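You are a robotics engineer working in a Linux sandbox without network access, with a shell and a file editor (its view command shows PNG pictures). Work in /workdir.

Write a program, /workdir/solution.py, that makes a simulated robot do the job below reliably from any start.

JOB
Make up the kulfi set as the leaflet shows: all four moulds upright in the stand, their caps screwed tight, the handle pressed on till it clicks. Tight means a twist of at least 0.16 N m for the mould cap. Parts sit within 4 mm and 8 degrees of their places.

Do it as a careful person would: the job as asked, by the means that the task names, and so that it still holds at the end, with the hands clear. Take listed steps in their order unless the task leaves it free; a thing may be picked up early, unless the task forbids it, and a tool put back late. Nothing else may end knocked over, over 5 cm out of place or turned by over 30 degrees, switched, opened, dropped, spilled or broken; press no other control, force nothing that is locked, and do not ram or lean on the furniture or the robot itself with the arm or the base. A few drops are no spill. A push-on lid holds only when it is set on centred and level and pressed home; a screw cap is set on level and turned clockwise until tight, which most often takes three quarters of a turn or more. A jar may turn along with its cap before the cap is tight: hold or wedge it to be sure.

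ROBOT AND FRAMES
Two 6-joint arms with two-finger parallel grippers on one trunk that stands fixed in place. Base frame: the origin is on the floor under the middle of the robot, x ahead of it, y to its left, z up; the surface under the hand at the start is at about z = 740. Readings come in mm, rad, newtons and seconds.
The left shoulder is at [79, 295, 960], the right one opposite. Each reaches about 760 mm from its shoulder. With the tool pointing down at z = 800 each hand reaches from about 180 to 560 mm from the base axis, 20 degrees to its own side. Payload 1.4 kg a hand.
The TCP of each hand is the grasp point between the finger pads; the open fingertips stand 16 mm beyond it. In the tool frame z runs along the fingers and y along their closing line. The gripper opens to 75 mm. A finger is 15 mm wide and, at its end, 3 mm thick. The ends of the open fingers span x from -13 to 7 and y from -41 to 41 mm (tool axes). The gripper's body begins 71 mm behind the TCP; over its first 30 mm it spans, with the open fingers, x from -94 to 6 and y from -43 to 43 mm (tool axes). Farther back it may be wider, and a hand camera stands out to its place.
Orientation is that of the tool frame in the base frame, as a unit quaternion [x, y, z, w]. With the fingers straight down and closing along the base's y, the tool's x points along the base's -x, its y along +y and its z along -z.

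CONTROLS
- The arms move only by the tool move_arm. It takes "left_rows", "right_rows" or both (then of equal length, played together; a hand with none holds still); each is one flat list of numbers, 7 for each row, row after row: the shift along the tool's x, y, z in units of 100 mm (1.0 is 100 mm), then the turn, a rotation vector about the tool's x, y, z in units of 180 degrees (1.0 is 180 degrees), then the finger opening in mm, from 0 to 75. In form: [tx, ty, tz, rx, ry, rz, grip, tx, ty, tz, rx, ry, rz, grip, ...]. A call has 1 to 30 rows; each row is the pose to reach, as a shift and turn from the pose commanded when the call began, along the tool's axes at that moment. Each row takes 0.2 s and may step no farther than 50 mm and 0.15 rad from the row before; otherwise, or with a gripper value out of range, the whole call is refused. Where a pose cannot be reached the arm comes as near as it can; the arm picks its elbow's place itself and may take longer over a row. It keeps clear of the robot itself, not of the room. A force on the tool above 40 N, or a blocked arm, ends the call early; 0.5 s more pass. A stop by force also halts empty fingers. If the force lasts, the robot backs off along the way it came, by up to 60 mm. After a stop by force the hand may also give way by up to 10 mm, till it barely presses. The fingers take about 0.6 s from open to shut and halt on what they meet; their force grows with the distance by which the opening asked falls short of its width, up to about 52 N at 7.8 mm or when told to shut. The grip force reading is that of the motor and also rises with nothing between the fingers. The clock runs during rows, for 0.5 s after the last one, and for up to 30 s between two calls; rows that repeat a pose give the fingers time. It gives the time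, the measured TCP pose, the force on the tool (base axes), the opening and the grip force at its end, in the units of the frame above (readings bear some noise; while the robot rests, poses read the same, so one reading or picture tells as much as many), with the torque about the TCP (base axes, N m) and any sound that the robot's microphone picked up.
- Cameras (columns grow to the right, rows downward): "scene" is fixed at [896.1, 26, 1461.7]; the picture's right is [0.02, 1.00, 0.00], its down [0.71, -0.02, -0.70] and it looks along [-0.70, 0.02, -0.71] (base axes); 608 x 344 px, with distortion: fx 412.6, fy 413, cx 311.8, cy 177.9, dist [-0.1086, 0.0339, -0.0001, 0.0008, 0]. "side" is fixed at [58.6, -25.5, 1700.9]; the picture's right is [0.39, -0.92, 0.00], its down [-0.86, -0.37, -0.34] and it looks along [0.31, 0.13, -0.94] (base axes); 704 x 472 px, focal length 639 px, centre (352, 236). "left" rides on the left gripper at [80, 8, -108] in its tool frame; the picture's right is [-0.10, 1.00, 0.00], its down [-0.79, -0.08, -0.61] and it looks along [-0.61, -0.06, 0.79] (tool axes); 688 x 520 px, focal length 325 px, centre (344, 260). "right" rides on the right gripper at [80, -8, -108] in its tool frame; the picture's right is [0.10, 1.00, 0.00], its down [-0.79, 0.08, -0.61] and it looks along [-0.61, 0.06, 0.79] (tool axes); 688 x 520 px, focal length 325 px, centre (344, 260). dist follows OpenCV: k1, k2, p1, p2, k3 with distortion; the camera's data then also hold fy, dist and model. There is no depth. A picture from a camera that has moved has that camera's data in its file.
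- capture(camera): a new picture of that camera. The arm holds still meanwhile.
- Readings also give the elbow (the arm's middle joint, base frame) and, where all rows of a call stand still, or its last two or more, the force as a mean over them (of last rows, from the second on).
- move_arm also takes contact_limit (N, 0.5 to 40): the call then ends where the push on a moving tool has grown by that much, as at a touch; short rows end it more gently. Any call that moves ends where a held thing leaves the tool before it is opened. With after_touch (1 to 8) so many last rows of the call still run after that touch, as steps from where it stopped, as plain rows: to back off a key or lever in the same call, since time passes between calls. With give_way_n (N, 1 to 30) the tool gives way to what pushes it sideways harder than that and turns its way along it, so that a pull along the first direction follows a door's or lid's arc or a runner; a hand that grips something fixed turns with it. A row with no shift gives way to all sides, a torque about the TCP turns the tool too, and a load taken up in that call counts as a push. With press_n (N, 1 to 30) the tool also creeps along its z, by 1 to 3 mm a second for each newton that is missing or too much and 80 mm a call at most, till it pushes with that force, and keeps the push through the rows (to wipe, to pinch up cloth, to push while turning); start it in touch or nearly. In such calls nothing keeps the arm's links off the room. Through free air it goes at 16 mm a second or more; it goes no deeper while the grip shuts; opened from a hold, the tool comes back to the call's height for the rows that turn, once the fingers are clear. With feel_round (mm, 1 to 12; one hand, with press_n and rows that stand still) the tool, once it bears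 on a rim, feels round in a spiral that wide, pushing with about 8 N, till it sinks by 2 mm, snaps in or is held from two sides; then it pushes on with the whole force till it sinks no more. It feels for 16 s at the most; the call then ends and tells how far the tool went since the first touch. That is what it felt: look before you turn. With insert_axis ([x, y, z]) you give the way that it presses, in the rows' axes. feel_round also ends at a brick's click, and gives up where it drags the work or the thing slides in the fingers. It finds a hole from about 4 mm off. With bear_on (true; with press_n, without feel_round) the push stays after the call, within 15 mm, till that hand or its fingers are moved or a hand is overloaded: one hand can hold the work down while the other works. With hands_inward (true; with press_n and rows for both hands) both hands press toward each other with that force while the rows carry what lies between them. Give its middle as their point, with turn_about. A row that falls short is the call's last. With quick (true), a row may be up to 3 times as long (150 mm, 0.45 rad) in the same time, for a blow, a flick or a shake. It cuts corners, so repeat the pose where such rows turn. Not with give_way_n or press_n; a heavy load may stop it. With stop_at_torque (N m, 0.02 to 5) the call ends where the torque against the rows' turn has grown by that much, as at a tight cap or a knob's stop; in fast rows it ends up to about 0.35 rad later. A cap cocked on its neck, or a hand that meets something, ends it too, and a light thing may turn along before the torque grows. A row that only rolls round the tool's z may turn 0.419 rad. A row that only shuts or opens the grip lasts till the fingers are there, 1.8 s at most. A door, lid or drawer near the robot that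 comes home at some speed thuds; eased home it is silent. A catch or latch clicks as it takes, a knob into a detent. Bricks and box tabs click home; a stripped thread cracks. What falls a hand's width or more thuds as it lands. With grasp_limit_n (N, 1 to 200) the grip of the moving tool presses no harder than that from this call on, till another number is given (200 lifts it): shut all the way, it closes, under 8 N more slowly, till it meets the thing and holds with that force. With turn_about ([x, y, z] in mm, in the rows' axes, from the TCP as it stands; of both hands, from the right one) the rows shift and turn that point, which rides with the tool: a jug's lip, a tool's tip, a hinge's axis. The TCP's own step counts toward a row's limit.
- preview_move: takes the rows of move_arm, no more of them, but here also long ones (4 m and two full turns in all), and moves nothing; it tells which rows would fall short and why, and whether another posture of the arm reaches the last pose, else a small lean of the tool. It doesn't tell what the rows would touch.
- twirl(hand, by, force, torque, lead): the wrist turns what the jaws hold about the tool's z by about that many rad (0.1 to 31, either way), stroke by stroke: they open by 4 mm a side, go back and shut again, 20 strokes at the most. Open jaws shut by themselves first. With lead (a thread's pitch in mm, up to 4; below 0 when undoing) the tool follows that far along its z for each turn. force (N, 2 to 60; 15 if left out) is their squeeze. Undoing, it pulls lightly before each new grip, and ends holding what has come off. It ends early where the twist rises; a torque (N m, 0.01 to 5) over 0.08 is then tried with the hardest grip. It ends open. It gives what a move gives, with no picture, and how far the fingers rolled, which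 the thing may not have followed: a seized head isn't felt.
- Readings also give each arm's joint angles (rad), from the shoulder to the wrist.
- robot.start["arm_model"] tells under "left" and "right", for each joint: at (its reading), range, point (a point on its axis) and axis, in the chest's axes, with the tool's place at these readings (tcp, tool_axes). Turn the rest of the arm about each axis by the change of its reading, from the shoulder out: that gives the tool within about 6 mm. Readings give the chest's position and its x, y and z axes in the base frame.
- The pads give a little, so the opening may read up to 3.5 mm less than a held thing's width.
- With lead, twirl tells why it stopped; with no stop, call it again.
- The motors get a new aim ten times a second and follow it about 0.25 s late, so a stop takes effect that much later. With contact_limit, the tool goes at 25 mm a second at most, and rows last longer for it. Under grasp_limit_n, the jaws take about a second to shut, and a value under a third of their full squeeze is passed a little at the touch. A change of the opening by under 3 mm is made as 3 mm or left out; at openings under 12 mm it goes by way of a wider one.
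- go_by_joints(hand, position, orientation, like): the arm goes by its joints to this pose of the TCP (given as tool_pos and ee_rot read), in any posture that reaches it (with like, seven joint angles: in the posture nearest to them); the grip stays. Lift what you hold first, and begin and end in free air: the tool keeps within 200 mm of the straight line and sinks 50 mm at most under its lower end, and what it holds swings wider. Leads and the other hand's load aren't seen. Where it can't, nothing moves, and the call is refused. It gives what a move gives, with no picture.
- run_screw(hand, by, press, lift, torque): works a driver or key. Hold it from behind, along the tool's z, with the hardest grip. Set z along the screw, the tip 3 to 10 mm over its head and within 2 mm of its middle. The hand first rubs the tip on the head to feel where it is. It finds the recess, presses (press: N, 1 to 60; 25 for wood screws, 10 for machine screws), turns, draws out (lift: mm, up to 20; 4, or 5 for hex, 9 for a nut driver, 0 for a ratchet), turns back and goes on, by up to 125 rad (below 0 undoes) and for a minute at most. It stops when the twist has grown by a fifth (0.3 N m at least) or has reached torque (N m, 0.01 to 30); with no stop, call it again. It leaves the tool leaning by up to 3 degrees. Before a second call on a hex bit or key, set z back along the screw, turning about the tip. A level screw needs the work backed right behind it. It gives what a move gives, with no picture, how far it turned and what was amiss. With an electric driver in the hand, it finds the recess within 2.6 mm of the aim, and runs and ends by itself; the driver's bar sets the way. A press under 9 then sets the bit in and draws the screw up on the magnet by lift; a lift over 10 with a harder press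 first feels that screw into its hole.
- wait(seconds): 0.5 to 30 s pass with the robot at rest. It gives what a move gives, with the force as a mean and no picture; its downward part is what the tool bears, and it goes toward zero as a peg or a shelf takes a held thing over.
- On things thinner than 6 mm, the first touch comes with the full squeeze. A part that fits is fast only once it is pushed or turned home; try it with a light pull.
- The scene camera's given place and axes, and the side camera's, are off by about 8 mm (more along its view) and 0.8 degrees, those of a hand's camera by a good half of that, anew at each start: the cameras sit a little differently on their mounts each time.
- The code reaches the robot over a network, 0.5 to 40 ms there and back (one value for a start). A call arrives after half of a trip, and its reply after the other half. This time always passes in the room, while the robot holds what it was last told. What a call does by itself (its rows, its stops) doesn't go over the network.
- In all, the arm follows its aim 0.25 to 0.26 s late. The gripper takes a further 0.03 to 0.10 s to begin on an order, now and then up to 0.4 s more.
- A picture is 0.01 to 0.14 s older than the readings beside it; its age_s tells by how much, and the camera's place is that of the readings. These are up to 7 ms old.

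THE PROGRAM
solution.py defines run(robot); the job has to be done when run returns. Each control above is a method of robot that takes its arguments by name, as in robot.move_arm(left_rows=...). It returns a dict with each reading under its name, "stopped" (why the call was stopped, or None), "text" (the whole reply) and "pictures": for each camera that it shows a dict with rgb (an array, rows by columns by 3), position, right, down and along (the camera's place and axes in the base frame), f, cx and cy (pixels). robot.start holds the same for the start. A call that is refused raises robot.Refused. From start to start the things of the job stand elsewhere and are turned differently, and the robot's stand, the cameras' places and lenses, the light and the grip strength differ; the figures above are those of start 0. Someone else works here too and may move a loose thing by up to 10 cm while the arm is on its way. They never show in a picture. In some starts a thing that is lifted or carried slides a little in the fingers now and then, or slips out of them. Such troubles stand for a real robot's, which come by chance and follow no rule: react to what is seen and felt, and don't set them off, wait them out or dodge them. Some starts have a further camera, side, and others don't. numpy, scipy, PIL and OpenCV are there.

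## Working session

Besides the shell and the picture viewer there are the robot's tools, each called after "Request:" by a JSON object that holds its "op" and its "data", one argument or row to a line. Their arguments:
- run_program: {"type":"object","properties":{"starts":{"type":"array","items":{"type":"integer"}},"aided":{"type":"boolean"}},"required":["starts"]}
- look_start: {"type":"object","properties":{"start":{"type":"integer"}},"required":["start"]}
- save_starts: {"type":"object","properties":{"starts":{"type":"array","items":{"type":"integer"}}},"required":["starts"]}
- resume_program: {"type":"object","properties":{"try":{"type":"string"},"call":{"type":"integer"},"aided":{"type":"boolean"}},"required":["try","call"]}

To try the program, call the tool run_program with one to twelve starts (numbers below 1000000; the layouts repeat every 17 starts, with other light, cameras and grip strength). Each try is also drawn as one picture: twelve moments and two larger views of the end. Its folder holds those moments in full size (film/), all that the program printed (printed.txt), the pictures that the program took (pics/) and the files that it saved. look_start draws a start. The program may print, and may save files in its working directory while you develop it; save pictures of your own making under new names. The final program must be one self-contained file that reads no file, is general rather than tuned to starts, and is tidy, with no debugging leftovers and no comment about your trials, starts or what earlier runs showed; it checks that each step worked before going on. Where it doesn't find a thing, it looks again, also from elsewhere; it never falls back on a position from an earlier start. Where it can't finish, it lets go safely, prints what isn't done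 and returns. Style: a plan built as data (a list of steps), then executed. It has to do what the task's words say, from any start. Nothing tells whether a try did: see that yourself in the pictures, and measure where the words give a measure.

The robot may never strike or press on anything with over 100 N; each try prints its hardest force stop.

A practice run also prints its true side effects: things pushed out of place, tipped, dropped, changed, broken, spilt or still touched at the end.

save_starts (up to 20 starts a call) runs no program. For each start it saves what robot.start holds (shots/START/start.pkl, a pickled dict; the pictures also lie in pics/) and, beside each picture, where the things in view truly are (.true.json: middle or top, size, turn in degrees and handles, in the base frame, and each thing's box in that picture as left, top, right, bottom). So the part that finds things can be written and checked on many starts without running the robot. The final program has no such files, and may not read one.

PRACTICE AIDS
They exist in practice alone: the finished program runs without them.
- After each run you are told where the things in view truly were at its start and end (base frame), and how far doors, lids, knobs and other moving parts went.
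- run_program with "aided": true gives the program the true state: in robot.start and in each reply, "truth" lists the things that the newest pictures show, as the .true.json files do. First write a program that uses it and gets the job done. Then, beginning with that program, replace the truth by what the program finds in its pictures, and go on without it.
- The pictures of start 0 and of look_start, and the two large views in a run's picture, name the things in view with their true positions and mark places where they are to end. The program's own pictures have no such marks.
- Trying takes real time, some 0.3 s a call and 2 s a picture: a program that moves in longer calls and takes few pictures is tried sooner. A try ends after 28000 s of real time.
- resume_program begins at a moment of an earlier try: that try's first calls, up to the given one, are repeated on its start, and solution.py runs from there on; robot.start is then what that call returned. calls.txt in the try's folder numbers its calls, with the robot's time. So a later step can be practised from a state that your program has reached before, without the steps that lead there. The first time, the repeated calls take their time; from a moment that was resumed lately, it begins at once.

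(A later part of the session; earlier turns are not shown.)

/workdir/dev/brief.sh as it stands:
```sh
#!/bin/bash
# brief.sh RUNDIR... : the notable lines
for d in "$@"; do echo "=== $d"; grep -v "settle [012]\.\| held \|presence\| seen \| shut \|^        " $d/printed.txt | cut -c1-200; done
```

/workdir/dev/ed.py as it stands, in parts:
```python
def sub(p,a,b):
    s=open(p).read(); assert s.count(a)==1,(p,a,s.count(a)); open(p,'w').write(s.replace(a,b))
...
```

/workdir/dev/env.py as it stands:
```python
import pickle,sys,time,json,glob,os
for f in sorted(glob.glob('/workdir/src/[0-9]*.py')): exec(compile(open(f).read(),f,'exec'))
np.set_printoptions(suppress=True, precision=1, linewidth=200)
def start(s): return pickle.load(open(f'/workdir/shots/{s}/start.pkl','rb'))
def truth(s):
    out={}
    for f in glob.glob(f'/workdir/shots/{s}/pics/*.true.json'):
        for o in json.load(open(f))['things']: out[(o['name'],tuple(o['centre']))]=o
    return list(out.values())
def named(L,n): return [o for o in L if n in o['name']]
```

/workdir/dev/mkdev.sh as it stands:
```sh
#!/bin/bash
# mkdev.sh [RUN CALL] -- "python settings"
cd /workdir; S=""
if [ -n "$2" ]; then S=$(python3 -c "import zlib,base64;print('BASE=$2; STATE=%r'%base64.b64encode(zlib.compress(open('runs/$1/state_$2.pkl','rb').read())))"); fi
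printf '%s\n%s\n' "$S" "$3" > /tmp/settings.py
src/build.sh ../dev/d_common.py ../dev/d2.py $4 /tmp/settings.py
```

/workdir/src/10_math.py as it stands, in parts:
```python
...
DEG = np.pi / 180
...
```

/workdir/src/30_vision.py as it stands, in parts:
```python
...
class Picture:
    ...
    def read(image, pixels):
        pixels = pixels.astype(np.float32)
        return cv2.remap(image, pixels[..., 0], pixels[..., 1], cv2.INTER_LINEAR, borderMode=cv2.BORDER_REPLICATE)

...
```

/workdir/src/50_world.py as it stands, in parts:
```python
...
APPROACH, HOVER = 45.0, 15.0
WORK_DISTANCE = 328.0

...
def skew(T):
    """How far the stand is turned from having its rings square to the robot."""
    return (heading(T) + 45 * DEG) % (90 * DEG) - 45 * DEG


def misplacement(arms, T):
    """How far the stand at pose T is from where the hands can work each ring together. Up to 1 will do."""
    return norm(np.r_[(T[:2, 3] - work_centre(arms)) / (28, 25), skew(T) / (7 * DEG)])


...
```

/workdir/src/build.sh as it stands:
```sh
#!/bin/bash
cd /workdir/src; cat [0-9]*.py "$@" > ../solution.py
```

```bash
cd /workdir && cat dev/d_common.py dev/d2.py dev/ed.py dev/off.py
```

```text
# ---- dev only
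import pickle, time, traceback
np.set_printoptions(suppress=True, precision=1, linewidth=200)
class Tap:
    """records all calls"""
    def __init__(s, robot): s._r=robot; s.start=robot.start; s.Refused=robot.Refused; s.log=[]; s.truth={}; s.note(robot.start); s.t0=time.time(); s.busy=0
    def note(s, r):
        for n in {o['name'] for o in r.get('truth') or []}: s.truth[n]=[o for o in r['truth'] if o['name']==n]
    def __getattr__(s, name):
        def f(**k):
            t=time.time(); r=getattr(s._r,name)(**k); s.busy+=time.time()-t; s.log.append((name,k,r)); s.note(r)
            if name!='capture':
                ex=[l for l in extra(r) if not l.startswith('stops so far')]
                if ex: print('    >>',len(s.log),*ex)
            return r
        return f
def extra(r):
    return [l for l in r['text'].split('\n') if not l.startswith(('left_','right_','t:','chest','left joints','right joints'))]
def show(a,tag=''):
    T=a.tool(); r=a.reply; h=a.name; e=a.read_pose()[:3,3]-a.command[:3,3]
    print(f'#{len(a.robot.log)}',tag,h,'t',r['t'],T[:3,3],'z',np.degrees(T[:2,2]),'lag',e,'F',r[h+'_ft_force'],'M',r[h+'_wrist_torque'],'g',r[h+'_grip_width'],r[h+'_grasp_force'])
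TRUE_NAME={'stand':'kulfi stand','mould':'kulfi mould','cap':'mould cap','handle':'stand handle','kit board':'green kit board'}
def versus(robot,shape,T):
    c=apply(T,shape.centre); L=robot.truth.get(TRUE_NAME[shape.name]); txt=f'{shape.name} {c} tilt {np.degrees(angle(T[:3,2],UP)):.1f} dir {np.degrees(np.arctan2(T[1,2],T[0,2])):.0f}'
    if not L: return txt
    o=min(L,key=lambda o:norm(np.array(o['centre'])-c)); return txt+f" | true {o['centre']} tilt {o['tilt']} off {c-o['centre']}"
def P(x,y,z,yaw=0,pitch=0,roll=0): return pose(rz(yaw*DEG)@ry(-pitch*DEG)@DOWN@rz(roll*DEG),[x,y,z])
# ---- dev only: logging, state saving, resuming
import base64, io, zlib
SHAPES={s.name:s for s in (BOARD,STAND,MOULD,CAP,HANDLE)}
class Pk(pickle.Pickler):
    def persistent_id(s,o):
        if isinstance(o,Shape): return o.name
        if isinstance(o,Tap): return 'robot'
        if o is World or o is Part: return o.__name__
def dump_state(job):
    b=io.BytesIO(); arms=[{k:v for k,v in a.__dict__.items() if k not in('reply','sightings')} for a in job.arms]
    Pk(b).dump(({k:v for k,v in job.__dict__.items() if k not in ('arms','robot')},arms)); return b.getvalue()
def load_state(job,data):
    class U(pickle.Unpickler):
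        def persistent_load(s,i): return job.robot if i=='robot' else SHAPES.get(i) or globals()[i]
        def find_class(s,m,n): return globals()[n] if n in ('Part','World') else super().find_class(m,n)
    d,arms=U(io.BytesIO(data)).load(); job.__dict__.update(d)
    for a,x in zip(job.arms,arms): a.__dict__.update(x)
    if job.world:
        for p in [job.world.board]+job.world.parts(): p.pose=pose(Rotation.from_matrix(p.pose[:3,:3]).as_matrix(),p.pose[:3,3])
def save_log(robot):
    for n,k,r in robot.log:
        for p in r.get('pictures',{}).values():
            if p['rgb'].ndim==3: p['rgb']=cv2.imencode('.jpg',p['rgb'][...,::-1],[cv2.IMWRITE_JPEG_QUALITY,97,cv2.IMWRITE_JPEG_SAMPLING_FACTOR,cv2.IMWRITE_JPEG_SAMPLING_FACTOR_444])[1]
    pickle.dump(robot.log,open('log.pkl','wb'))
def load_log(path):
    L=pickle.load(open(path,'rb'))
    for n,k,r in L:
        for p in r.get('pictures',{}).values():
            if p['rgb'].ndim<3: p['rgb']=cv2.imdecode(p['rgb'],1)[...,::-1].copy()
    return L
QUICK=False
JOB=[]; STATE=None; BASE=0; UNTIL=None; STOP_ON_FAIL=False; VERBOSE=True
def wrap(cls,name,after):
    old=getattr(cls,name)
    def f(s,*a,**k):
        r=old(s,*a,**k); after(s,r,*a,**k); return r
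    setattr(cls,name,f)
def N(s): return '#%d'%(BASE+len(s.robot.log))
def instrument():
    wrap(Arm,'settle',lambda s,r,T,*a,**k: print('    ',N(s),'settle %.1f'%r,T[:3,3],'trim',s.trim*1e3) if VERBOSE or r>(a[0] if a else .7)*1.5 else None)
    wrap(Job,'shut',lambda s,r,arm,shape: print('    ',N(s),'shut',shape.name,arm.name,arm.opening(),arm.reading('grasp_force'),arm.tool()[:3,3],'z',arm.tool()[:3,2]*90) if s.other(arm).grip else None)
    def lk(s,r,arm):
        if arm.held and VERBOSE: print('    ',N(s),'held',versus(s.robot,arm.held.shape,arm.holding()),'in tool',apply(arm.held.pose,arm.held.shape.centre),np.degrees(arm.held.pose[:3,2]))
    wrap(Workplace,'look',lk)
    wrap(Workplace,'relocate',lambda s,r,p,part: print('    ',N(s),'seen',versus(s.robot,part.shape,part.pose)) if VERBOSE else None)
    wrap(Job,'sunk',lambda s,r,arm,ring,force: print('    ',N(s),'sunk %.1f'%r,force,'F',arm.reading('ft_force'),'tilt %.1f'%np.degrees(angle(arm.holding()[:3,2],UP))))
    wrap(Job,'stroke',lambda s,r,t,at,a,b,tw: print('    ',N(s),'tight',t.name,round((a-b)/DEG),'twists',' '.join('%.0f'%(100*v) for v in tw[7:]),t.reading('wrist_torque')[2],s.other(t).reading('wrist_torque')[2]) if r else None)
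    wrap(Job,'hook_on',lambda s,r,arm,T,out: print('    ',N(s),'hooked',arm.name,out*10,'skew %.1f'%(skew(s.world.stand.pose)/DEG),'raw sunk %.1f'%(s.world.seat(CAP,0,ENTRY)[2,3]-arm.holding()[2,3]-1)))
    wrap(Job,'screw_stance',lambda s,r,ring: print('    ',N(s),'stance',r and (r.holder.name,round(float(r.cost),2),len(r.turns),round(angle(-r.hold[:3,2],UP)/DEG),round(angle(-r.turning[:3,2],UP)/DEG)),'skew %.1f'%(skew(s.world.stand.pose)/DEG)))
    wrap(Workplace,'calibrate_arm',lambda s,r,arm: print('    ',N(s),'calibrated',arm.name,arm.error[:3],np.degrees(arm.error[3:12]),arm.error[12:15],np.degrees(arm.error[15:])))
    wrap(Arm,'settle',lambda s,r,*a,**k: open(f'state_{N(s)[1:]}.pkl','wb').write(dump_state(JOB[0])))
    def sv(s,r):
        print('    ',N(s),'fitted',[(k[0].name,k[1]) for k in s.world.fitted])
        for p in [s.world.stand]+s.world.loose: print('       ',versus(s.robot,p.shape,p.pose))
    wrap(Workplace,'survey',sv)
_presence=presence
def presence(*a):
    v=_presence(*a)
    if VERBOSE: print("       presence",a[1].name,v)
    return v
_run=run; _Job=Job
class Stop(BaseException): pass
def run(robot):
    global Job,PLAN
    robot=Tap(robot); instrument(); job=_Job(robot); JOB.append(job)
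    if QUICK:   # only one cap is screwed all the way
        full=int(abs(robot.start['left_tool_pos'][0])*10)%4; _t=_Job.tighten_cap; _s=_Job.stroke; cur=[0]
        def tighten_cap(s,ring): cur[0]=ring; return _t(s,ring)
        _Job.tighten_cap=tighten_cap; _Job.stroke=lambda s,*a: _s(s,*a) or cur[0]!=full
    if STATE: load_state(job,zlib.decompress(base64.b64decode(STATE)))
    def logged(step):
        def action(job,*a):
            n=BASE+len(robot.log); open(f'state_{n}.pkl','wb').write(dump_state(job))
            print(f'#{n} == {step.title}  (real {time.time()-robot.t0:.0f}, busy {robot.busy:.0f}, t {robot.log[-1][2].get("t") if robot.log else 0})')
            if UNTIL and step.title.startswith(UNTIL): raise Stop()
            try: return getattr(job,step.action.__name__)(*a)
            except Failed:
                print(N(job),'FAILED at',[f.name for f in traceback.extract_tb(__import__('sys').exc_info()[2])][1:])
                if STOP_ON_FAIL: traceback.print_exc(limit=0); raise Stop()
                raise
        return step._replace(action=action)
    PLAN=[logged(s) for s in PLAN]; Job=lambda r: job
    try: _run(robot)
    except Stop: pass
    except Exception: traceback.print_exc()
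    print('end real',round(time.time()-robot.t0),'calls',len(robot.log))
    save_log(robot)
def sub(p,a,b):
    s=open(p).read(); assert s.count(a)==1,(p,a,s.count(a)); open(p,'w').write(s.replace(a,b))
def cut(p,a,b,new):
    s=open(p).read(); i=s.index(a); j=s.index(b,i) if b else len(s); open(p,'w').write(s[:i]+new+s[j:])
M,S,V,A,W,K,J,R=['/workdir/src/'+n+'.py' for n in '10_math 20_shapes 30_vision 40_arm 50_world 60_workplace 70_job 90_run'.split()]
D2='/workdir/dev/d2.py'
# offline: job state from a run + pictures from its log.  J=Off(run,state_call); p=J.pic(call)
exec(open('/workdir/dev/replay.py').read()); exec(open('/workdir/dev/d2.py').read().split('_run=run')[0])
class Off:
    def __init__(s,run,n,base=0,k=None,state_run=None):
        s.L=load_log(f'/workdir/runs/{run}/log.pkl'); s.base=base
        class R: start=start(int(run.split('start')[1].split('_')[0])%17); Refused=Exception
        s.R=R; s.job=Job(Tap(R)); load_state(s.job,open(f'/workdir/runs/{state_run or run}/state_{n}.pkl','rb').read()); s.world=s.job.world
    def goto(s,call):
        for name,k,r in s.L[:call-s.base]:
            if name=='move_arm':
                s.job.arms[0].reply.update(r)
    def pic(s,call):
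        s.goto(call); name,k,r=s.L[call-1-s.base]; assert name=='capture',name
        arm=[a for a in s.job.arms if a.name==k['camera']][0]; s.R.capture=staticmethod(lambda **k: r); s.arm=arm; s.truth=r.get('truth'); return arm.look()
    def calls(s,a=0,b=None):
        for i,(name,k,r) in list(enumerate(s.L,1+s.base))[a and a-1-s.base:b and b-s.base]:
            if name=='capture': print(i,'capture',k['camera']); continue
            h='left' if 'left_rows' in k else 'right'; print(i,h,len(k[h+'_rows'])//7,'t',r['t'],r[h+'_tool_pos'],'F',r[h+'_ft_force'],'M',r[h+'_wrist_torque'],'g',r[h+'_grip_width'],*[l for l in extra(r) if 'stops so far' not in l])
```

```bash
cd /workdir && python3 - <<'E'
exec(open('dev/ed.py').read())
sub(W,"WORK_DISTANCE = 328.0","WORK_DISTANCE = 336.0")
sub(W,"/ (28, 25), skew(T) / (7 * DEG)","/ (28, 25), skew(T) / (6 * DEG)")
E
dev/mkdev.sh "" "" "VERBOSE=True; QUICK=True" && python3 -c "import solution" && cat dev/dry.py | head -60
```

```text
# offline planning with true positions
exec(open('/workdir/dev/env.py').read())
def world_of(k,off=(0,0)):
    T=truth(k); o=np.r_[off,0]
    w=World(shift(np.r_[named(T,'board')[0]['centre'][:2],752]+o),shift(np.r_[named(T,'kulfi stand')[0]['centre'][:2],752]+o))
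    for t in T:
        c=np.array(t['centre'])+o
        if t['name']=='kulfi mould': w.loose.append(Part(MOULD,lying(MOULD,c[:2],0)))
        if t['name']=='mould cap':
            P=lying(CAP,c[:2],0,c[2]-8); p=np.r_[c[:2],752]; out=unit([w.beyond_board(p+s)-w.beyond_board(p) for s in np.eye(3)])
            w.loose.append(Part(CAP,nudge(P,np.r_[0,0,0,t['tilt']*DEG*np.cross(UP,out)],CAP.centre)))
    return w,named(T,'handle')[0]
class Dry(Job):
    def take(s,part,plan):
        h=plan(); assert h; print(' ',part.shape.name,part.middle()[:2].round().astype(int),h.arm.name[0],round(angle(-h.pick[:3,2],part.pose[:3,2])/DEG),'%.1f'%h.cost,end='')
        if part in s.world.loose: s.world.loose.remove(part)
        s.part=part; return h.arm
    def lift(s,a): pass
    def put_down(s,arm,spots): spot=spots[0]; s.world.loose.append(Part(s.part.shape,spot)); print(' ->',apply(spot,s.part.shape.centre)[:2].round().astype(int),end='')
if __name__=='__main__':
  for k in map(int,sys.argv[1:]):
    class R: start=start(k)
    j=Dry(R); w,h=world_of(k); j.world=w; t=time.time()
    p=Picture(R.start['pictures']['scene'],False); b=w.board.pose
    ev=p.from_above(p.colours[ORANGE],763)*(norm(MAP-h['centre'][:2],axis=2)<75); sc,xy,turn=search(ev,HANDLE,RESTING[HANDLE][0],np.arange(0,360,10)*DEG,1)[0]
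    w.loose.append(Part(HANDLE,lying(HANDLE,h['centre'][:2],turn,h['centre'][2]-11.5)))
    print(k,'board',b[:2,3],'mis',misplacement(j.arms,w.stand.pose).round(1),'handle',h['centre'],round(turn/DEG),len(w.loose))
    try:
        if misplacement(j.arms,w.stand.pose)>=1:
            pl=w.work_places(j.arms)[0]; way=w.in_the_way(pl); print('   stand to',pl[:2,3],norm(pl[:2,3]-w.stand.pose[:2,3]).round(),misplacement(j.arms,pl).round(1),[p.shape.name for p in way])
            for p in way: print(j.set_aside(p,shunned=pl))
            hh=w.transfer(j.arms,w.stand,pl,GRIPS[STAND].carrying); print('   carry',hh and (hh.arm.name,round(hh.cost,2))); w.move(w.stand,pl)
        for ring in sorted(range(4),key=lambda r:-norm(w.seat(MOULD,r)[:3,3]-arm_base(1))): j.fetch(MOULD,ring); w.fitted[MOULD,ring]=Part(MOULD,w.seat(MOULD,ring)); print(end=';')
        for ring in range(4): j.fetch(CAP,ring); w.fitted[CAP,ring]=Part(CAP,w.seat(CAP,ring)); print(end=';')
        for a in j.arms: a.grip=58
        for ring in range(4): st=j.screw_stance(ring); print(' screw',st and (st.holder.name[0],len(st.turns),round(float(st.cost),1)),end=';')
        j.fetch(HANDLE,None); print(end=';')
    except Failed as e: print('  FAILED',e,[(p.shape.name,p.middle()) for p in w.loose])
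    print('   time',round(time.time()-t))
```

Request:
{"op": "run_program", "data": {
  "starts": [35,36,37,38],
  "aided": true
}}

```text
start 35: the program ran to its end; ended at 1135 s after 517 calls; force stops 0; side effects: none; picture: runs/036_start35/film.png
truly, at the start (base frame, mm): kulfi mould middle [398.0, 295.0, 768.0], turned -90.0 degrees; kulfi mould middle [398.0, 370.0, 768.0], turned -90.0 degrees; kulfi mould middle [533.0, 295.0, 768.0], turned -90.0 degrees; kulfi mould middle [533.0, 370.0, 768.0], turned -90.0 degrees; mould cap middle [519.0, -224.0, 757.0], turned -10.0 degrees; mould cap middle [525.0, -47.0, 760.0], turned 1.0 degrees; mould cap middle [433.0, -224.0, 757.0], turned 142.0 degrees; mould cap middle [389.0, -133.0, 760.0], turned -158.0 degrees; stand handle middle [362.0, 175.0, 763.0], turned 5.0 degrees; green kit board middle [465.0, 105.0, 750.0], turned -90.0 degrees; kulfi stand middle [515.0, 105.0, 779.0], turned -90.0 degrees
truly, at the end (base frame, mm): kulfi mould middle [428.0, -23.0, 804.0], turned -145.0 degrees; kulfi mould middle [425.0, 53.0, 804.0], turned -102.0 degrees; kulfi mould middle [353.0, -27.0, 804.0], turned -157.0 degrees; kulfi mould middle [349.0, 49.0, 804.0], turned -169.0 degrees; mould cap middle [353.0, -27.0, 853.0], turned -15.0 degrees; mould cap middle [428.0, -23.0, 853.0], turned -156.0 degrees; mould cap middle [349.0, 49.0, 853.0], turned 116.0 degrees; mould cap middle [425.0, 53.0, 849.0], turned -88.0 degrees; stand handle middle [389.0, 12.0, 845.0], turned 150.0 degrees
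. 0. 0. 0.]
     #433 settle 1.0 [349.4 -22.5 861. ] trim [0. 0. 0. 0. 0. 0.]
     #444 seen stand [386.2  13.2 780.7] tilt 0.2 dir 26 | true [390.0, 11.0, 779.0] tilt 0 off [-3.8  2.2  1.7]
#444 == screw cap 4 tight  (real 1182, busy 1088, t None)
     #444 stance ('right', 1.18, 7, 66, 33) skew 2.7
     #448 seen stand [387.4  13.7 780.7] tilt 0.1 dir 13 | true [390.0, 11.0, 779.0] tilt 0 off [-2.6  2.7  1.7]
     #449 settle 0.4 [431.2 -46.3 834.3] trim [0. 0. 0. 0. 0. 0.]
     #451 settle 0.8 [427.7 -26.5 825.4] trim [  1.9   0.1   1.9 -11.5   0.4   8.1]
     #452 shut mould right 38.0 34.6 [429.5 -26.9 827.2] z [-14.2  80.9 -36.8]
     #454 settle 1.3 [426.7  -6.6 879.4] trim [0. 0. 0. 0. 0. 0.]
     #456 settle 0.4 [427.1 -18.6 861. ] trim [-1.4 -3.6  2.8  0.9 -0.6 -0.6]
     #467 seen stand [387.4  13.3 781. ] tilt 0.1 dir 49 | true [390.0, 11.0, 779.0] tilt 0 off [-2.6  2.3  2. ]
#467 == set the handle on  (real 1239, busy 1143, t None)
     #470 seen handle [361.9 176.6 763.1] tilt 87.2 dir 109 | true [362.0, 175.0, 764.0] tilt 87 off [-0.1  1.6 -0.9]
     #471 settle 1.0 [346.  222.1 790.2] trim [0. 0. 0. 0. 0. 0.]
     #474 settle 0.8 [349.1 213.3 770.3] trim [-5.6 -2.2  3.9  1.  -3.6 -7.6]
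     #475 shut handle left 24.8 60.1 [346.9 212.6 769.9] z [ 12.7 -37.  -81.1]
     #477 held handle [352.5 194.3 803.7] tilt 88.7 dir 111 | true [353.0, 193.0, 805.0] tilt 88 off [-0.5  1.3 -1.3] in tool [33.9 -1.8 25. ] [-51.2   2.3 -25.6]
     #481 settle 0.7 [382.3  18.3 957.4] trim [ 0.7 -5.9  1.4  0.6  0.2  0.9]
     #485 seen stand [389.3  11.4 779.9] tilt 0.0 dir 89 | true [390.0, 11.0, 779.0] tilt 0 off [-0.7  0.4  0.9]
     #489 settle 1.1 [386.6  13.8 903.3] trim [ 1.  -6.4  1.3  0.5 -0.6  2.2]
     #491 sunk 5.6 2 F [ 0.4 -0.6  0.7] tilt 0.8
     #495 seen stand [387.3  13.5 779.8] tilt 0.0 dir 52 | true [389.0, 12.0, 779.0] tilt 0 off [-1.7  1.5  0.8]
     #495 sunk 6.5 0 F [ 1.3 -0.4  0.5] tilt 0.9
       presence handle 1.0
#500 == press the handle till it clicks  (real 1342, busy 1242, t None)
     #503 seen stand [388.6  12.6 779.8] tilt 0.0 dir -80 | true [389.0, 12.0, 779.0] tilt 0 off [-0.4  0.6  0.8]
     #507 settle 2.4 [387.9  11.2 920.9] trim [ 1.1 -5.2  4.  -1.1 -0.6  0.1]
    >> 510 heard: snap
#511 == check the set  (real 1367, busy 1267, t 1118.7)
       presence handle 1.0
       presence cap 0.99946225
       presence cap 1.0
       presence cap 1.0
       presence cap 0.98825026
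The kulfi set is made up.
end real 1379 calls 517

start 36: the program ran to its end; ended at 1099 s after 523 calls; force stops 0; side effects: none; picture: runs/036_start36/film.png
truly, at the start (base frame, mm): kulfi mould middle [298.0, 245.0, 768.0], turned -90.0 degrees; kulfi mould middle [298.0, 320.0, 768.0], turned -90.0 degrees; kulfi mould middle [433.0, 245.0, 768.0], turned -90.0 degrees; kulfi mould middle [433.0, 320.0, 768.0], turned -90.0 degrees; mould cap middle [448.0, -177.0, 760.0], turned -131.0 degrees; mould cap middle [275.0, -216.0, 760.0], turned 147.0 degrees; mould cap middle [413.0, -88.0, 760.0], turned 152.0 degrees; mould cap middle [485.0, -277.0, 756.0], turned -31.0 degrees; stand handle middle [363.0, -272.0, 757.0], turned -83.0 degrees; green kit board middle [365.0, 55.0, 750.0], turned -90.0 degrees; kulfi stand middle [415.0, 55.0, 779.0], turned -90.0 degrees; kulfi set leaflet middle [649.0, -13.0, 873.0], turned -93.0 degrees
truly, at the end (base frame, mm): kulfi mould middle [427.0, 42.0, 804.0], turned -126.0 degrees; kulfi mould middle [424.0, -34.0, 804.0], turned -126.0 degrees; kulfi mould middle [350.0, 44.0, 804.0], turned -178.0 degrees; kulfi mould middle [349.0, -31.0, 804.0], turned -150.0 degrees; mould cap middle [350.0, 44.0, 853.0], turned 117.0 degrees; mould cap middle [349.0, -31.0, 853.0], turned 67.0 degrees; mould cap middle [427.0, 42.0, 853.0], turned 66.0 degrees; mould cap middle [424.0, -34.0, 849.0], turned 170.0 degrees; stand handle middle [387.0, 5.0, 845.0], turned -141.0 degrees
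andle [ 360.5 -272.8  757.5] tilt 96.6 dir -83 | true [362.0, -272.0, 757.0] tilt 96 off [-1.5 -0.8  0.5]
     #467 seen handle [ 359.4 -272.9  757.4] tilt 98.6 dir -83 | true [362.0, -272.0, 757.0] tilt 96 off [-2.6 -0.9  0.4]
     #468 settle 1.2 [ 363.1 -314.3  779.4] trim [0. 0. 0. 0. 0. 0.]
     #469 settle 1.1 [ 363.4 -309.8  757.9] trim [0. 0. 0. 0. 0. 0.]
     #470 shut handle right 24.7 60.2 [ 363.6 -310.1  758.6] z [  1.6  18.3 -88.1]
     #472 held handle [ 357.2 -280.   802.7] tilt 98.0 dir -84 | true [360.0, -279.0, 804.0] tilt 96 off [-2.8 -1.  -1.3] in tool [36.5  0.3 10.4] [-57.2   0.   -3.6]
     #474 held handle [ 359.2 -175.3  799.6] tilt 86.1 dir 22 | true [362.0, -175.0, 801.0] tilt 85 off [-2.8 -0.3 -1.4] in tool [37.3  0.3 10. ] [-57.1  -0.1  -4.6]
     #475 settle 0.5 [ 395.4 -161.7  784.3] trim [0. 0. 0. 0. 0. 0.]
     #480 seen handle [ 360.1 -176.4  763.6] tilt 87.3 dir 22 | true [364.0, -175.0, 764.0] tilt 87 off [-3.9 -1.4 -0.4]
     #482 seen handle [ 359.2 -176.2  763.6] tilt 87.3 dir 22 | true [364.0, -175.0, 764.0] tilt 87 off [-4.8 -1.2 -0.4]
     #483 settle 0.6 [ 399.5 -159.7  792.4] trim [0. 0. 0. 0. 0. 0.]
     #484 settle 0.5 [ 394.2 -161.9  771.2] trim [0. 0. 0. 0. 0. 0.]
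     #485 shut handle right 24.6 59.8 [ 394.2 -162.5  771.4] z [-22.   -9.1 -86.8]
     #487 held handle [ 371.4 -172.2  807.6] tilt 90.6 dir 22 | true [375.0, -170.0, 807.0] tilt 88 off [-3.6 -2.2  0.6] in tool [34.   0.3 17.8] [-55.3   0.1 -15.1]
     #491 settle 0.4 [380.2   3.  951.7] trim [ 1.1 -2.6 -2.5 -2.4  1.3 -1. ]
     #495 seen stand [387.7   6.6 780. ] tilt 0.0 dir -27 | true [389.0, 7.0, 779.0] tilt 0 off [-1.3 -0.4  1. ]
     #496 settle 0.5 [384.2   4.3 899.9] trim [ 1.1 -2.6 -2.5 -2.4  1.3 -1. ]
     #498 sunk 6.2 2 F [-0.2  0.9 -0.1] tilt 1.0
     #502 seen stand [386.8   5.8 779.9] tilt 0.0 dir -93 | true [387.0, 5.0, 779.0] tilt 0 off [-0.2  0.8  0.9]
     #502 sunk 6.9 0 F [0.3 1.3 0.6] tilt 1.2
       presence handle 1.0
#507 == press the handle till it clicks  (real 1234, busy 1154, t None)
     #510 seen stand [388.3   4.2 779.8] tilt 0.0 dir -69 | true [387.0, 5.0, 779.0] tilt 0 off [ 1.3 -0.8  0.8]
     #511 settle 0.2 [389.6   3.3 920.9] trim [0. 0. 0. 0. 0. 0.]
    >> 514 heard: snap
#515 == check the set  (real 1254, busy 1173, t 1074.7)
       presence handle 1.0
       presence cap 0.9888073
       presence cap 1.0
       presence cap 1.0
       presence cap 0.99431586
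The kulfi set is made up.
end real 1270 calls 523

start 37: the program ran to its end; ended at 1134 s after 541 calls; force stops 0; side effects: none; picture: runs/036_start37/film.png
truly, at the start (base frame, mm): kulfi mould middle [298.0, 295.0, 768.0], turned -90.0 degrees; kulfi mould middle [298.0, 370.0, 768.0], turned -90.0 degrees; kulfi mould middle [433.0, 295.0, 768.0], turned -90.0 degrees; kulfi mould middle [433.0, 370.0, 768.0], turned -90.0 degrees; mould cap middle [506.0, -229.0, 755.0], turned 9.0 degrees; mould cap middle [326.0, -200.0, 760.0], turned 45.0 degrees; mould cap middle [439.0, -24.0, 760.0], turned -41.0 degrees; mould cap middle [284.0, -95.0, 760.0], turned -84.0 degrees; stand handle middle [445.0, -194.0, 763.0], turned -106.0 degrees; green kit board middle [365.0, 105.0, 750.0], turned -90.0 degrees; kulfi stand middle [415.0, 105.0, 779.0], turned -90.0 degrees; kulfi set leaflet middle [667.0, 122.0, 873.0], turned -92.0 degrees
truly, at the end (base frame, mm): kulfi mould middle [426.0, -40.0, 804.0], turned -125.0 degrees; kulfi mould middle [428.0, 35.0, 804.0], turned -129.0 degrees; kulfi mould middle [351.0, 37.0, 804.0], turned -162.0 degrees; kulfi mould middle [350.0, -40.0, 804.0], turned -132.0 degrees; mould cap middle [426.0, -40.0, 853.0], turned 160.0 degrees; mould cap middle [350.0, -40.0, 853.0], turned -48.0 degrees; mould cap middle [428.0, 35.0, 849.0], turned -177.0 degrees; mould cap middle [351.0, 37.0, 853.0], turned -43.0 degrees; stand handle middle [389.0, -2.0, 845.0], turned -124.0 degrees
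ndle [ 443.6 -194.1  809.8] tilt 88.4 dir -1 | true [444.0, -194.0, 809.0] tilt 88 off [-0.4 -0.1  0.8] in tool [-3.6 -0.   6.2] [-57.2   0.3  -2.3]
     #479 held handle [ 362.3 -156.6  796.9] tilt 87.0 dir 25 | true [363.0, -157.0, 797.0] tilt 87 off [-0.7  0.4 -0.1] in tool [-3.7 -0.   6.1] [-57.2   0.2  -2.7]
     #480 settle 1.1 [ 359.3 -157.1  781.6] trim [0. 0. 0. 0. 0. 0.]
     #485 seen handle [ 364.  -158.   763.3] tilt 87.3 dir 25 | true [366.0, -158.0, 764.0] tilt 87 off [-2.   0.  -0.7]
     #487 seen handle [ 363.7 -159.6  763.8] tilt 87.3 dir 24 | true [366.0, -158.0, 764.0] tilt 87 off [-2.3 -1.6 -0.2]
     #488 settle 0.7 [ 403.5 -141.6  792.5] trim [0. 0. 0. 0. 0. 0.]
     #489 settle 0.7 [ 398.2 -144.   771.3] trim [0. 0. 0. 0. 0. 0.]
     #490 shut handle right 24.6 57.0 [ 397.8 -144.5  770.9] z [-21.7 -10.1 -86.8]
     #492 held handle [ 372.6 -155.5  806.1] tilt 89.1 dir 24 | true [374.0, -155.0, 805.0] tilt 88 off [-1.4 -0.5  1.1] in tool [34.7  0.2 16.9] [-54.9  -0.2 -16.5]
     #496 settle 0.8 [383.5  -2.2 954.1] trim [-0.  -2.2 -3.7 -4.4 -0.9 -1.9]
     #500 seen stand [390.9  -0.4 780.2] tilt 0.0 dir -81 | true [390.0, -1.0, 779.0] tilt 0 off [0.9 0.6 1.2]
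     #501 settle 0.5 [387.8  -1.7 900.5] trim [-0.  -2.2 -3.7 -4.4 -0.9 -1.9]
     #503 sunk 0.9 2 F [-0.1 -0.3  0.9] tilt 0.4
     #504 sunk 0.8 2 F [ 0.9 -0.1  2. ] tilt 0.4
     #505 sunk 0.9 2 F [-0.7 -0.5  2. ] tilt 0.5
     #506 sunk 2.1 2 F [-0.9 -1.   1.6] tilt 0.3
     #508 settle 0.5 [387.8  -1.7 953.5] trim [-0.  -2.2 -3.7 -4.4 -0.9 -1.9]
     #512 seen stand [389.2   0.2 779.9] tilt 0.0 dir 2 | true [390.0, -1.0, 779.0] tilt 0 off [-0.8  1.2  0.9]
     #514 settle 0.5 [386.6  -1.1 901.7] trim [-0.7 -4.5 -1.6  1.  -2.4 -1.1]
     #516 sunk 6.7 2 F [ 1.2  1.  -0.6] tilt 0.9
     #520 seen stand [389.   -1.9 780.3] tilt 0.0 dir -66 | true [389.0, -2.0, 779.0] tilt 0 off [0.  0.1 1.3]
     #520 sunk 7.2 0 F [1.3 1.3 0.3] tilt 0.9
       presence handle 1.0
#525 == press the handle till it clicks  (real 1365, busy 1291, t None)
     #528 seen stand [388.   -2.1 780. ] tilt 0.0 dir -133 | true [389.0, -2.0, 779.0] tilt 0 off [-1.  -0.1  1. ]
     #531 settle 0.6 [389.2  -1.5 921.1] trim [ 0.2  0.8 -1.3  0.6 -0.9 -0.8]
    >> 534 heard: snap
#535 == check the set  (real 1390, busy 1314, t 1116.6)
       presence handle 1.0
       presence cap 0.9915779
       presence cap 1.0
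       presence cap 1.0
       presence cap 1.0
The kulfi set is made up.
end real 1402 calls 541

start 38: the program ran to its end; ended at 1154 s after 543 calls; force stops 0; side effects: none; picture: runs/036_start38/film.png
truly, at the start (base frame, mm): kulfi mould middle [398.0, 295.0, 768.0], turned -90.0 degrees; kulfi mould middle [398.0, 370.0, 768.0], turned -90.0 degrees; kulfi mould middle [533.0, 295.0, 768.0], turned -90.0 degrees; kulfi mould middle [533.0, 370.0, 768.0], turned -90.0 degrees; mould cap middle [526.0, -224.0, 757.0], turned -133.0 degrees; mould cap middle [364.0, 101.0, 760.0], turned 41.0 degrees; mould cap middle [379.0, -203.0, 760.0], turned -57.0 degrees; mould cap middle [598.0, -162.0, 760.0], turned -87.0 degrees; stand handle middle [453.0, 237.0, 763.0], turned 87.0 degrees; green kit board middle [465.0, 105.0, 750.0], turned -90.0 degrees; kulfi stand middle [515.0, 105.0, 779.0], turned -90.0 degrees
truly, at the end (base frame, mm): kulfi mould middle [421.0, -23.0, 804.0], turned -100.0 degrees; kulfi mould middle [422.0, 52.0, 804.0], turned -110.0 degrees; kulfi mould middle [347.0, 53.0, 804.0], turned -174.0 degrees; kulfi mould middle [345.0, -23.0, 804.0], turned -164.0 degrees; mould cap middle [345.0, -23.0, 853.0], turned 163.0 degrees; mould cap middle [422.0, 52.0, 853.0], turned -137.0 degrees; mould cap middle [347.0, 53.0, 849.0], turned 59.0 degrees; mould cap middle [421.0, -23.0, 853.0], turned 139.0 degrees; stand handle middle [384.0, 14.0, 845.0], turned 145.0 degrees
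 16.6 780.3] tilt 0.1 dir 54 | true [384.0, 14.0, 779.0] tilt 0 off [-0.7  2.6  1.3]
#484 == set the handle on  (real 1244, busy 1164, t None)
     #487 seen handle [454.  239.5 763.1] tilt 87.3 dir -169 | true [453.0, 237.0, 764.0] tilt 87 off [ 1.   2.5 -0.9]
     #488 settle 0.6 [457.5 240.1 790.9] trim [0. 0. 0. 0. 0. 0.]
     #489 settle 1.1 [457.6 240.2 768.9] trim [0. 0. 0. 0. 0. 0.]
     #490 shut handle left 10.8 58.1 [458.1 239.8 768.2] z [  0.4   0.1 -90. ]
     #492 held handle [451.9 239.3 805.6] tilt 91.4 dir -169 | true [451.0, 238.0, 806.0] tilt 92 off [ 0.9  1.3 -0.4] in tool [4.1 0.2 7.9] [57.3  0.4  1.3]
     #494 held handle [371.7 203.8 796.9] tilt 87.4 dir 74 | true [372.0, 203.0, 798.0] tilt 88 off [-0.3  0.8 -1.1] in tool [4.1 0.1 7.9] [57.3  0.3  1.3]
     #495 settle 0.8 [371.7 200.1 783.1] trim [0. 0. 0. 0. 0. 0.]
     #500 seen handle [370.8 202.4 763.2] tilt 87.2 dir 73 | true [371.0, 201.0, 764.0] tilt 87 off [-0.2  1.4 -0.8]
     #502 seen handle [370.4 202.1 763.2] tilt 87.3 dir 74 | true [371.0, 201.0, 764.0] tilt 87 off [-0.6  1.1 -0.8]
     #503 settle 0.6 [384.1 248.3 790.3] trim [0. 0. 0. 0. 0. 0.]
     #504 settle 1.1 [381.4 239.3 770.4] trim [0. 0. 0. 0. 0. 0.]
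     #505 shut handle left 24.5 58.4 [381.5 239.8 771. ] z [-11.  -36.7 -81.4]
     #507 held handle [373.6 220.3 805.1] tilt 88.8 dir 74 | true [374.0, 219.0, 807.0] tilt 88 off [-0.4  1.3 -1.9] in tool [32.3 -0.1 25.1] [-51.2   0.4 -25.8]
     #511 settle 0.8 [377.7  22.2 955.2] trim [-0.9 -4.1  1.9 -4.3  1.8  1.4]
     #515 seen stand [382.8  14.8 779.5] tilt 0.0 dir 124 | true [384.0, 14.0, 779.0] tilt 0 off [-1.2  0.8  0.5]
     #517 settle 0.5 [381.9  16.9 902.5] trim [-3.3 -1.2 -1.1 -4.7 -3.  -1.1]
     #519 sunk 5.6 2 F [ 1.  -1.6  0.3] tilt 0.6
     #523 seen stand [382.8  13.7 779.7] tilt 0.1 dir 121 | true [384.0, 14.0, 779.0] tilt 0 off [-1.2 -0.3  0.7]
     #523 sunk 7.1 0 F [ 1.7 -0.8  0.5] tilt 3.0
       presence handle 0.9844526
#528 == press the handle till it clicks  (real 1366, busy 1279, t None)
     #531 seen stand [384.9  14.6 779.9] tilt 0.0 dir 135 | true [384.0, 14.0, 779.0] tilt 0 off [0.9 0.6 0.9]
     #533 settle 0.2 [384.4  13.2 921. ] trim [-0.7 -0.4 -1.1  0.5  0.9 -1.1]
    >> 536 heard: snap
#537 == check the set  (real 1387, busy 1299, t 1137.4)
       presence handle 1.0
       presence cap 0.9993509
       presence cap 1.0
       presence cap 1.0
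       presence cap 0.9893352
The kulfi set is made up.
end real 1400 calls 543
```

```bash
cd /workdir; dev/brief.sh runs/036_start* | grep -v "^#.* == \(stand mould\|set cap\|screw cap\)" | cut -c1-230 | head -190
```

```text
=== runs/036_start35
#0 == calibrate the arms  (real 0, busy 0, t 0)
     #22 calibrated left [13.7  5.  -0.8] [ 0.3  0.  -0.1  0.   0.1 -0.4  3.9 -0.5  2.3] [2.2 0.2 2.9] [-0.2  0.3 -0.1  0.4  0.5]
     #44 calibrated right [-13.5  -7.3   5.8] [-0.8 -0.6 -0.4 -0.2  0.3  0.7 -3.7 -3.   4.3] [2.  0.3 2.7] [-0.1 -0.   0.2  0.3  0.5]
#46 == find the parts  (real 104, busy 88, t None)
     #59 fitted []
#59 == bring the stand within reach  (real 127, busy 106, t None)
     #90 sunk 38.2 2 F [-1.4  0.8  4.1] tilt 0.4
     #113 sunk 38.7 2 F [-2.1  2.3  5.1] tilt 0.3
     #152 sunk 38.9 2 F [-1.9  1.7  4.4] tilt 0.5
     #190 sunk 38.9 2 F [ 0.7 -0.3  1.8] tilt 0.2
     #227 hooked left [ 5.5  8.3 -0. ] skew -0.0 raw sunk 8.1
     #228 sunk 8.0 5 F [-1.5  0.   2.6] tilt 0.7
     #246 hooked right [ 7.7 -6.4 -0. ] skew -0.3 raw sunk 8.6
     #247 sunk 8.6 5 F [0.5 1.6 3.7] tilt 1.7
     #264 hooked right [-6.9  7.2  0. ] skew 0.3 raw sunk 8.6
     #265 sunk 8.6 5 F [1.7 0.7 6.4] tilt 1.3
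     #302 hooked right [-6.  8.  0.] skew 1.7 raw sunk 8.3
     #303 sunk 8.3 5 F [ 3.  -0.1  6.1] tilt 0.8
     #307 stance ('left', 1.14, 7, 66, 33) skew 1.7
     #388 tight right 48 twists 6 10 9 9 6 8 6 7 3 6 8 6 6 7 7 1 5 9 8 4 4 8 6 6 8 7 8 8 6 7 6 3 14 32 0.34 -0.31
     #394 stance ('left', 1.77, 8, 60, 42) skew 2.7
     #421 stance ('right', 1.33, 7, 66, 33) skew 2.5
     #444 stance ('right', 1.18, 7, 66, 33) skew 2.7
#467 == set the handle on  (real 1239, busy 1143, t None)
     #491 sunk 5.6 2 F [ 0.4 -0.6  0.7] tilt 0.8
     #495 sunk 6.5 0 F [ 1.3 -0.4  0.5] tilt 0.9
#500 == press the handle till it clicks  (real 1342, busy 1242, t None)
    >> 510 heard: snap
#511 == check the set  (real 1367, busy 1267, t 1118.7)
The kulfi set is made up.
end real 1379 calls 517
=== runs/036_start36
#0 == calibrate the arms  (real 0, busy 0, t 0)
     #23 calibrated left [-13.1   0.8   4.1] [ 0.2 -0.3 -0.3  0.1  0.1 -0.1 -2.6  1.9  2. ] [2.3 0.2 2.5] [-0.   0.1 -0.1  0.4  0.5]
     #44 calibrated right [ 3.  -0.4  3.1] [-0.3 -0.6 -0.3 -0.1  0.5  0.3  0.7 -1.2 -1. ] [2.6 0.1 2.4] [-0.1  0.1 -0.1  0.4  0.4]
#46 == find the parts  (real 106, busy 88, t None)
     #59 fitted []
#59 == bring the stand within reach  (real 127, busy 105, t None)
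     #107 sunk 39.2 2 F [-2.4  1.   4.4] tilt 0.4
     #129 sunk 39.3 2 F [-1.4  0.4  3. ] tilt 0.4
     #165 sunk 39.6 2 F [-0.9  1.4  3.2] tilt 0.2
     #205 sunk 38.8 2 F [-2.6  0.4  3. ] tilt 0.2
     #224 hooked left [-5.8 -8.2  0. ] skew -0.3 raw sunk 7.0
     #225 sunk 6.9 5 F [-2.6  1.9  2.7] tilt 0.7
     #244 hooked right [ 7.6 -6.5 -0. ] skew 1.4 raw sunk 7.9
     #245 sunk 7.7 5 F [-2.1 -2.2  3.6] tilt 0.4
     #262 hooked right [ 6.8 -7.4 -0. ] skew 1.7 raw sunk 7.9
     #263 sunk 7.5 5 F [-0.6  0.9  4.7] tilt 2.5
     #283 hooked right [-5.9  8.   0. ] skew -0.5 raw sunk 8.3
     #284 sunk 8.1 5 F [2.1 0.1 5.1] tilt 1.0
     #288 stance ('left', 1.17, 7, 66, 33) skew -0.5
     #312 stance ('left', 1.19, 7, 66, 33) skew -1.7
     #335 stance ('right', 1.48, 9, 66, 42) skew -2.0
     #359 stance ('right', 1.29, 9, 66, 42) skew -1.9
     #433 tight left 64 twists 12 8 12 10 9 6 11 6 8 7 5 4 10 8 11 6 12 8 6 9 10 6 10 8 11 12 8 6 8 10 8 6 21 24 20 28 29 34 0.44 -0.25
#439 == set the handle on  (real 1072, busy 1007, t None)
     #446 settle 4.6 [ 362.5 -310.3  756.1] trim [ 14.9  22.1   9.1 -23.   -4.2   4.3]
#446 FAILED at ['set_handle', 'bring', 'fetch', 'take', 'come_down']
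Could not set the handle on: the fingers came down on something.
#449 == find the parts  (real 1093, busy 1027, t 933.8)
     #463 fitted [('cap', 3), ('cap', 2), ('cap', 1), ('cap', 0), ('mould', 3), ('mould', 2), ('mould', 1), ('mould', 0)]
#463 == set the handle on  (real 1113, busy 1045, t None)
     #498 sunk 6.2 2 F [-0.2  0.9 -0.1] tilt 1.0
     #502 sunk 6.9 0 F [0.3 1.3 0.6] tilt 1.2
#507 == press the handle till it clicks  (real 1234, busy 1154, t None)
    >> 514 heard: snap
#515 == check the set  (real 1254, busy 1173, t 1074.7)
The kulfi set is made up.
end real 1270 calls 523
=== runs/036_start37
#0 == calibrate the arms  (real 0, busy 0, t 0)
     #24 calibrated left [3.6 1.3 0.1] [ 0.1 -0.6  0.3 -0.2  0.2  0.2  0.9 -1.4 -1.4] [2.3 0.1 1.5] [-0.   0.3  0.1  0.4  0.5]
     #46 calibrated right [-2.  -5.2  3.1] [-0.5 -0.9 -0.2 -0.1  0.4  0.5 -1.1 -2.   2.7] [2.7 0.2 2.5] [0.2 0.4 0.1 0.4 0.5]
#48 == find the parts  (real 108, busy 91, t None)
     #61 fitted []
#61 == bring the stand within reach  (real 130, busy 109, t None)
     #108 sunk 39.3 2 F [-0.4  0.3  3.3] tilt 0.6
     #129 sunk 39.2 2 F [-0.4  1.   3.5] tilt 0.4
     #165 sunk 39.9 2 F [-0.9  1.1  3.7] tilt 0.7
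#176 FAILED at ['seat_mould', 'bring', 'fetch', '<genexpr>', 'bring_nearer', 'set_aside', 'lift', 'line', 'play', 'send']
#181 == find the parts  (real 412, busy 376, t 397.8)
     #194 fitted [('mould', 3), ('mould', 2), ('mould', 0)]
     #225 sunk 39.4 2 F [0.4 0.1 2.9] tilt 0.2
     #243 hooked left [-5.7 -8.2  0. ] skew -0.6 raw sunk 7.6
     #244 sunk 7.3 5 F [-3.8  2.9  4. ] tilt 1.7
     #262 hooked left [ 6.6  7.5 -0. ] skew 0.3 raw sunk 7.9
     #263 sunk 8.1 5 F [-7.6  3.5  3.5] tilt 0.8
     #281 hooked right [ 6.7 -7.4 -0. ] skew 2.8 raw sunk 7.9
     #282 sunk 7.8 5 F [-2.6 -1.9  3.6] tilt 0.9
     #303 hooked right [-5.8  8.1  0. ] skew 0.1 raw sunk 6.9
     #304 sunk 7.3 5 F [1.9 0.  6.3] tilt 0.5
     #308 stance ('left', 1.14, 7, 66, 33) skew 0.1
     #390 tight right 48 twists 8 8 6 6 5 6 10 5 8 10 7 7 6 8 8 8 8 8 6 8 8 6 8 8 10 6 10 7 9 8 8 8 16 22 24 34 0.36 -0.32
     #396 stance ('left', 1.26, 7, 66, 33) skew -0.4
     #419 stance ('right', 1.28, 7, 66, 33) skew -0.9
     #443 stance ('right', 1.14, 7, 66, 33) skew -0.6
#467 == set the handle on  (real 1188, busy 1123, t None)
     #503 sunk 0.9 2 F [-0.1 -0.3  0.9] tilt 0.4
     #504 sunk 0.8 2 F [ 0.9 -0.1  2. ] tilt 0.4
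     #505 sunk 0.9 2 F [-0.7 -0.5  2. ] tilt 0.5
     #506 sunk 2.1 2 F [-0.9 -1.   1.6] tilt 0.3
     #516 sunk 6.7 2 F [ 1.2  1.  -0.6] tilt 0.9
     #520 sunk 7.2 0 F [1.3 1.3 0.3] tilt 0.9
#525 == press the handle till it clicks  (real 1365, busy 1291, t None)
    >> 534 heard: snap
#535 == check the set  (real 1390, busy 1314, t 1116.6)
The kulfi set is made up.
end real 1402 calls 541
=== runs/036_start38
#0 == calibrate the arms  (real 0, busy 0, t 0)
     #24 calibrated left [-4.5  2.2  3.9] [ 0.2 -0.2 -0.4  0.2  0.3 -0.2 -1.1  1.4  2. ] [ 2.3 -0.4  2.8] [ 0.1  0.2 -0.1  0.5  0.5]
     #46 calibrated right [0.9 1.8 1.5] [-0.3 -0.8 -0.2 -0.1  0.6  0.3  0.1 -0.2 -0.4] [2.1 0.1 1.9] [-0.2  0.4 -0.   0.5  0.4]
#48 == find the parts  (real 106, busy 90, t None)
     #61 fitted []
#61 == bring the stand within reach  (real 129, busy 108, t None)
     #106 sunk 37.7 2 F [-1.2  0.8  4.2] tilt 0.2
     #126 sunk 37.8 2 F [-1.5  1.2  4.6] tilt 0.2
#155 FAILED at ['seat_mould', 'bring', 'fetch', 'lift', 'line', 'play', 'send']
#160 == find the parts  (real 351, busy 317, t 354.4)
     #173 fitted [('mould', 3), ('mould', 0)]
     #190 sunk 37.9 2 F [-0.7  1.4  3.4] tilt 0.1
     #226 sunk 37.7 2 F [-1.6  0.8  4.8] tilt 0.2
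     #245 hooked left [-5.7 -8.2  0. ] skew -1.5 raw sunk 7.2
     #246 sunk 6.9 5 F [-1.   1.6  3.4] tilt 0.8
     #266 hooked right [ 7.7 -6.4 -0. ] skew -0.6 raw sunk 7.9
     #267 sunk 7.8 5 F [-3.1 -2.3  3.3] tilt 0.2
     #286 hooked right [-6.9  7.2  0. ] skew -2.0 raw sunk 7.7
     #287 sunk 7.9 5 F [ 0.2 -0.9  3.7] tilt 0.5
     #321 hooked right [ 6. -8. -0.] skew -0.8 raw sunk 7.5
     #322 sunk 7.5 5 F [-2.  -2.3  3.1] tilt 0.4
     #326 stance ('left', 1.16, 7, 66, 33) skew -0.8
     #350 stance ('left', 1.23, 7, 66, 33) skew -0.6
     #432 tight right 48 twists 7 6 7 6 10 6 6 6 5 6 8 10 8 6 8 6 5 7 4 6 10 4 5 8 8 5 8 8 7 8 6 8 18 29 38 0.4 -0.35
     #438 stance ('right', 1.44, 9, 66, 42) skew -0.4
     #461 stance ('right', 1.29, 9, 66, 42) skew -0.5
#484 == set the handle on  (real 1244, busy 1164, t None)
     #519 sunk 5.6 2 F [ 1.  -1.6  0.3] tilt 0.6
     #523 sunk 7.1 0 F [ 1.7 -0.8  0.5] tilt 3.0
#528 == press the handle till it clicks  (real 1366, busy 1279, t None)
    >> 536 heard: snap
#537 == check the set  (real 1387, busy 1299, t 1137.4)
The kulfi set is made up.
end real 1400 calls 543
```

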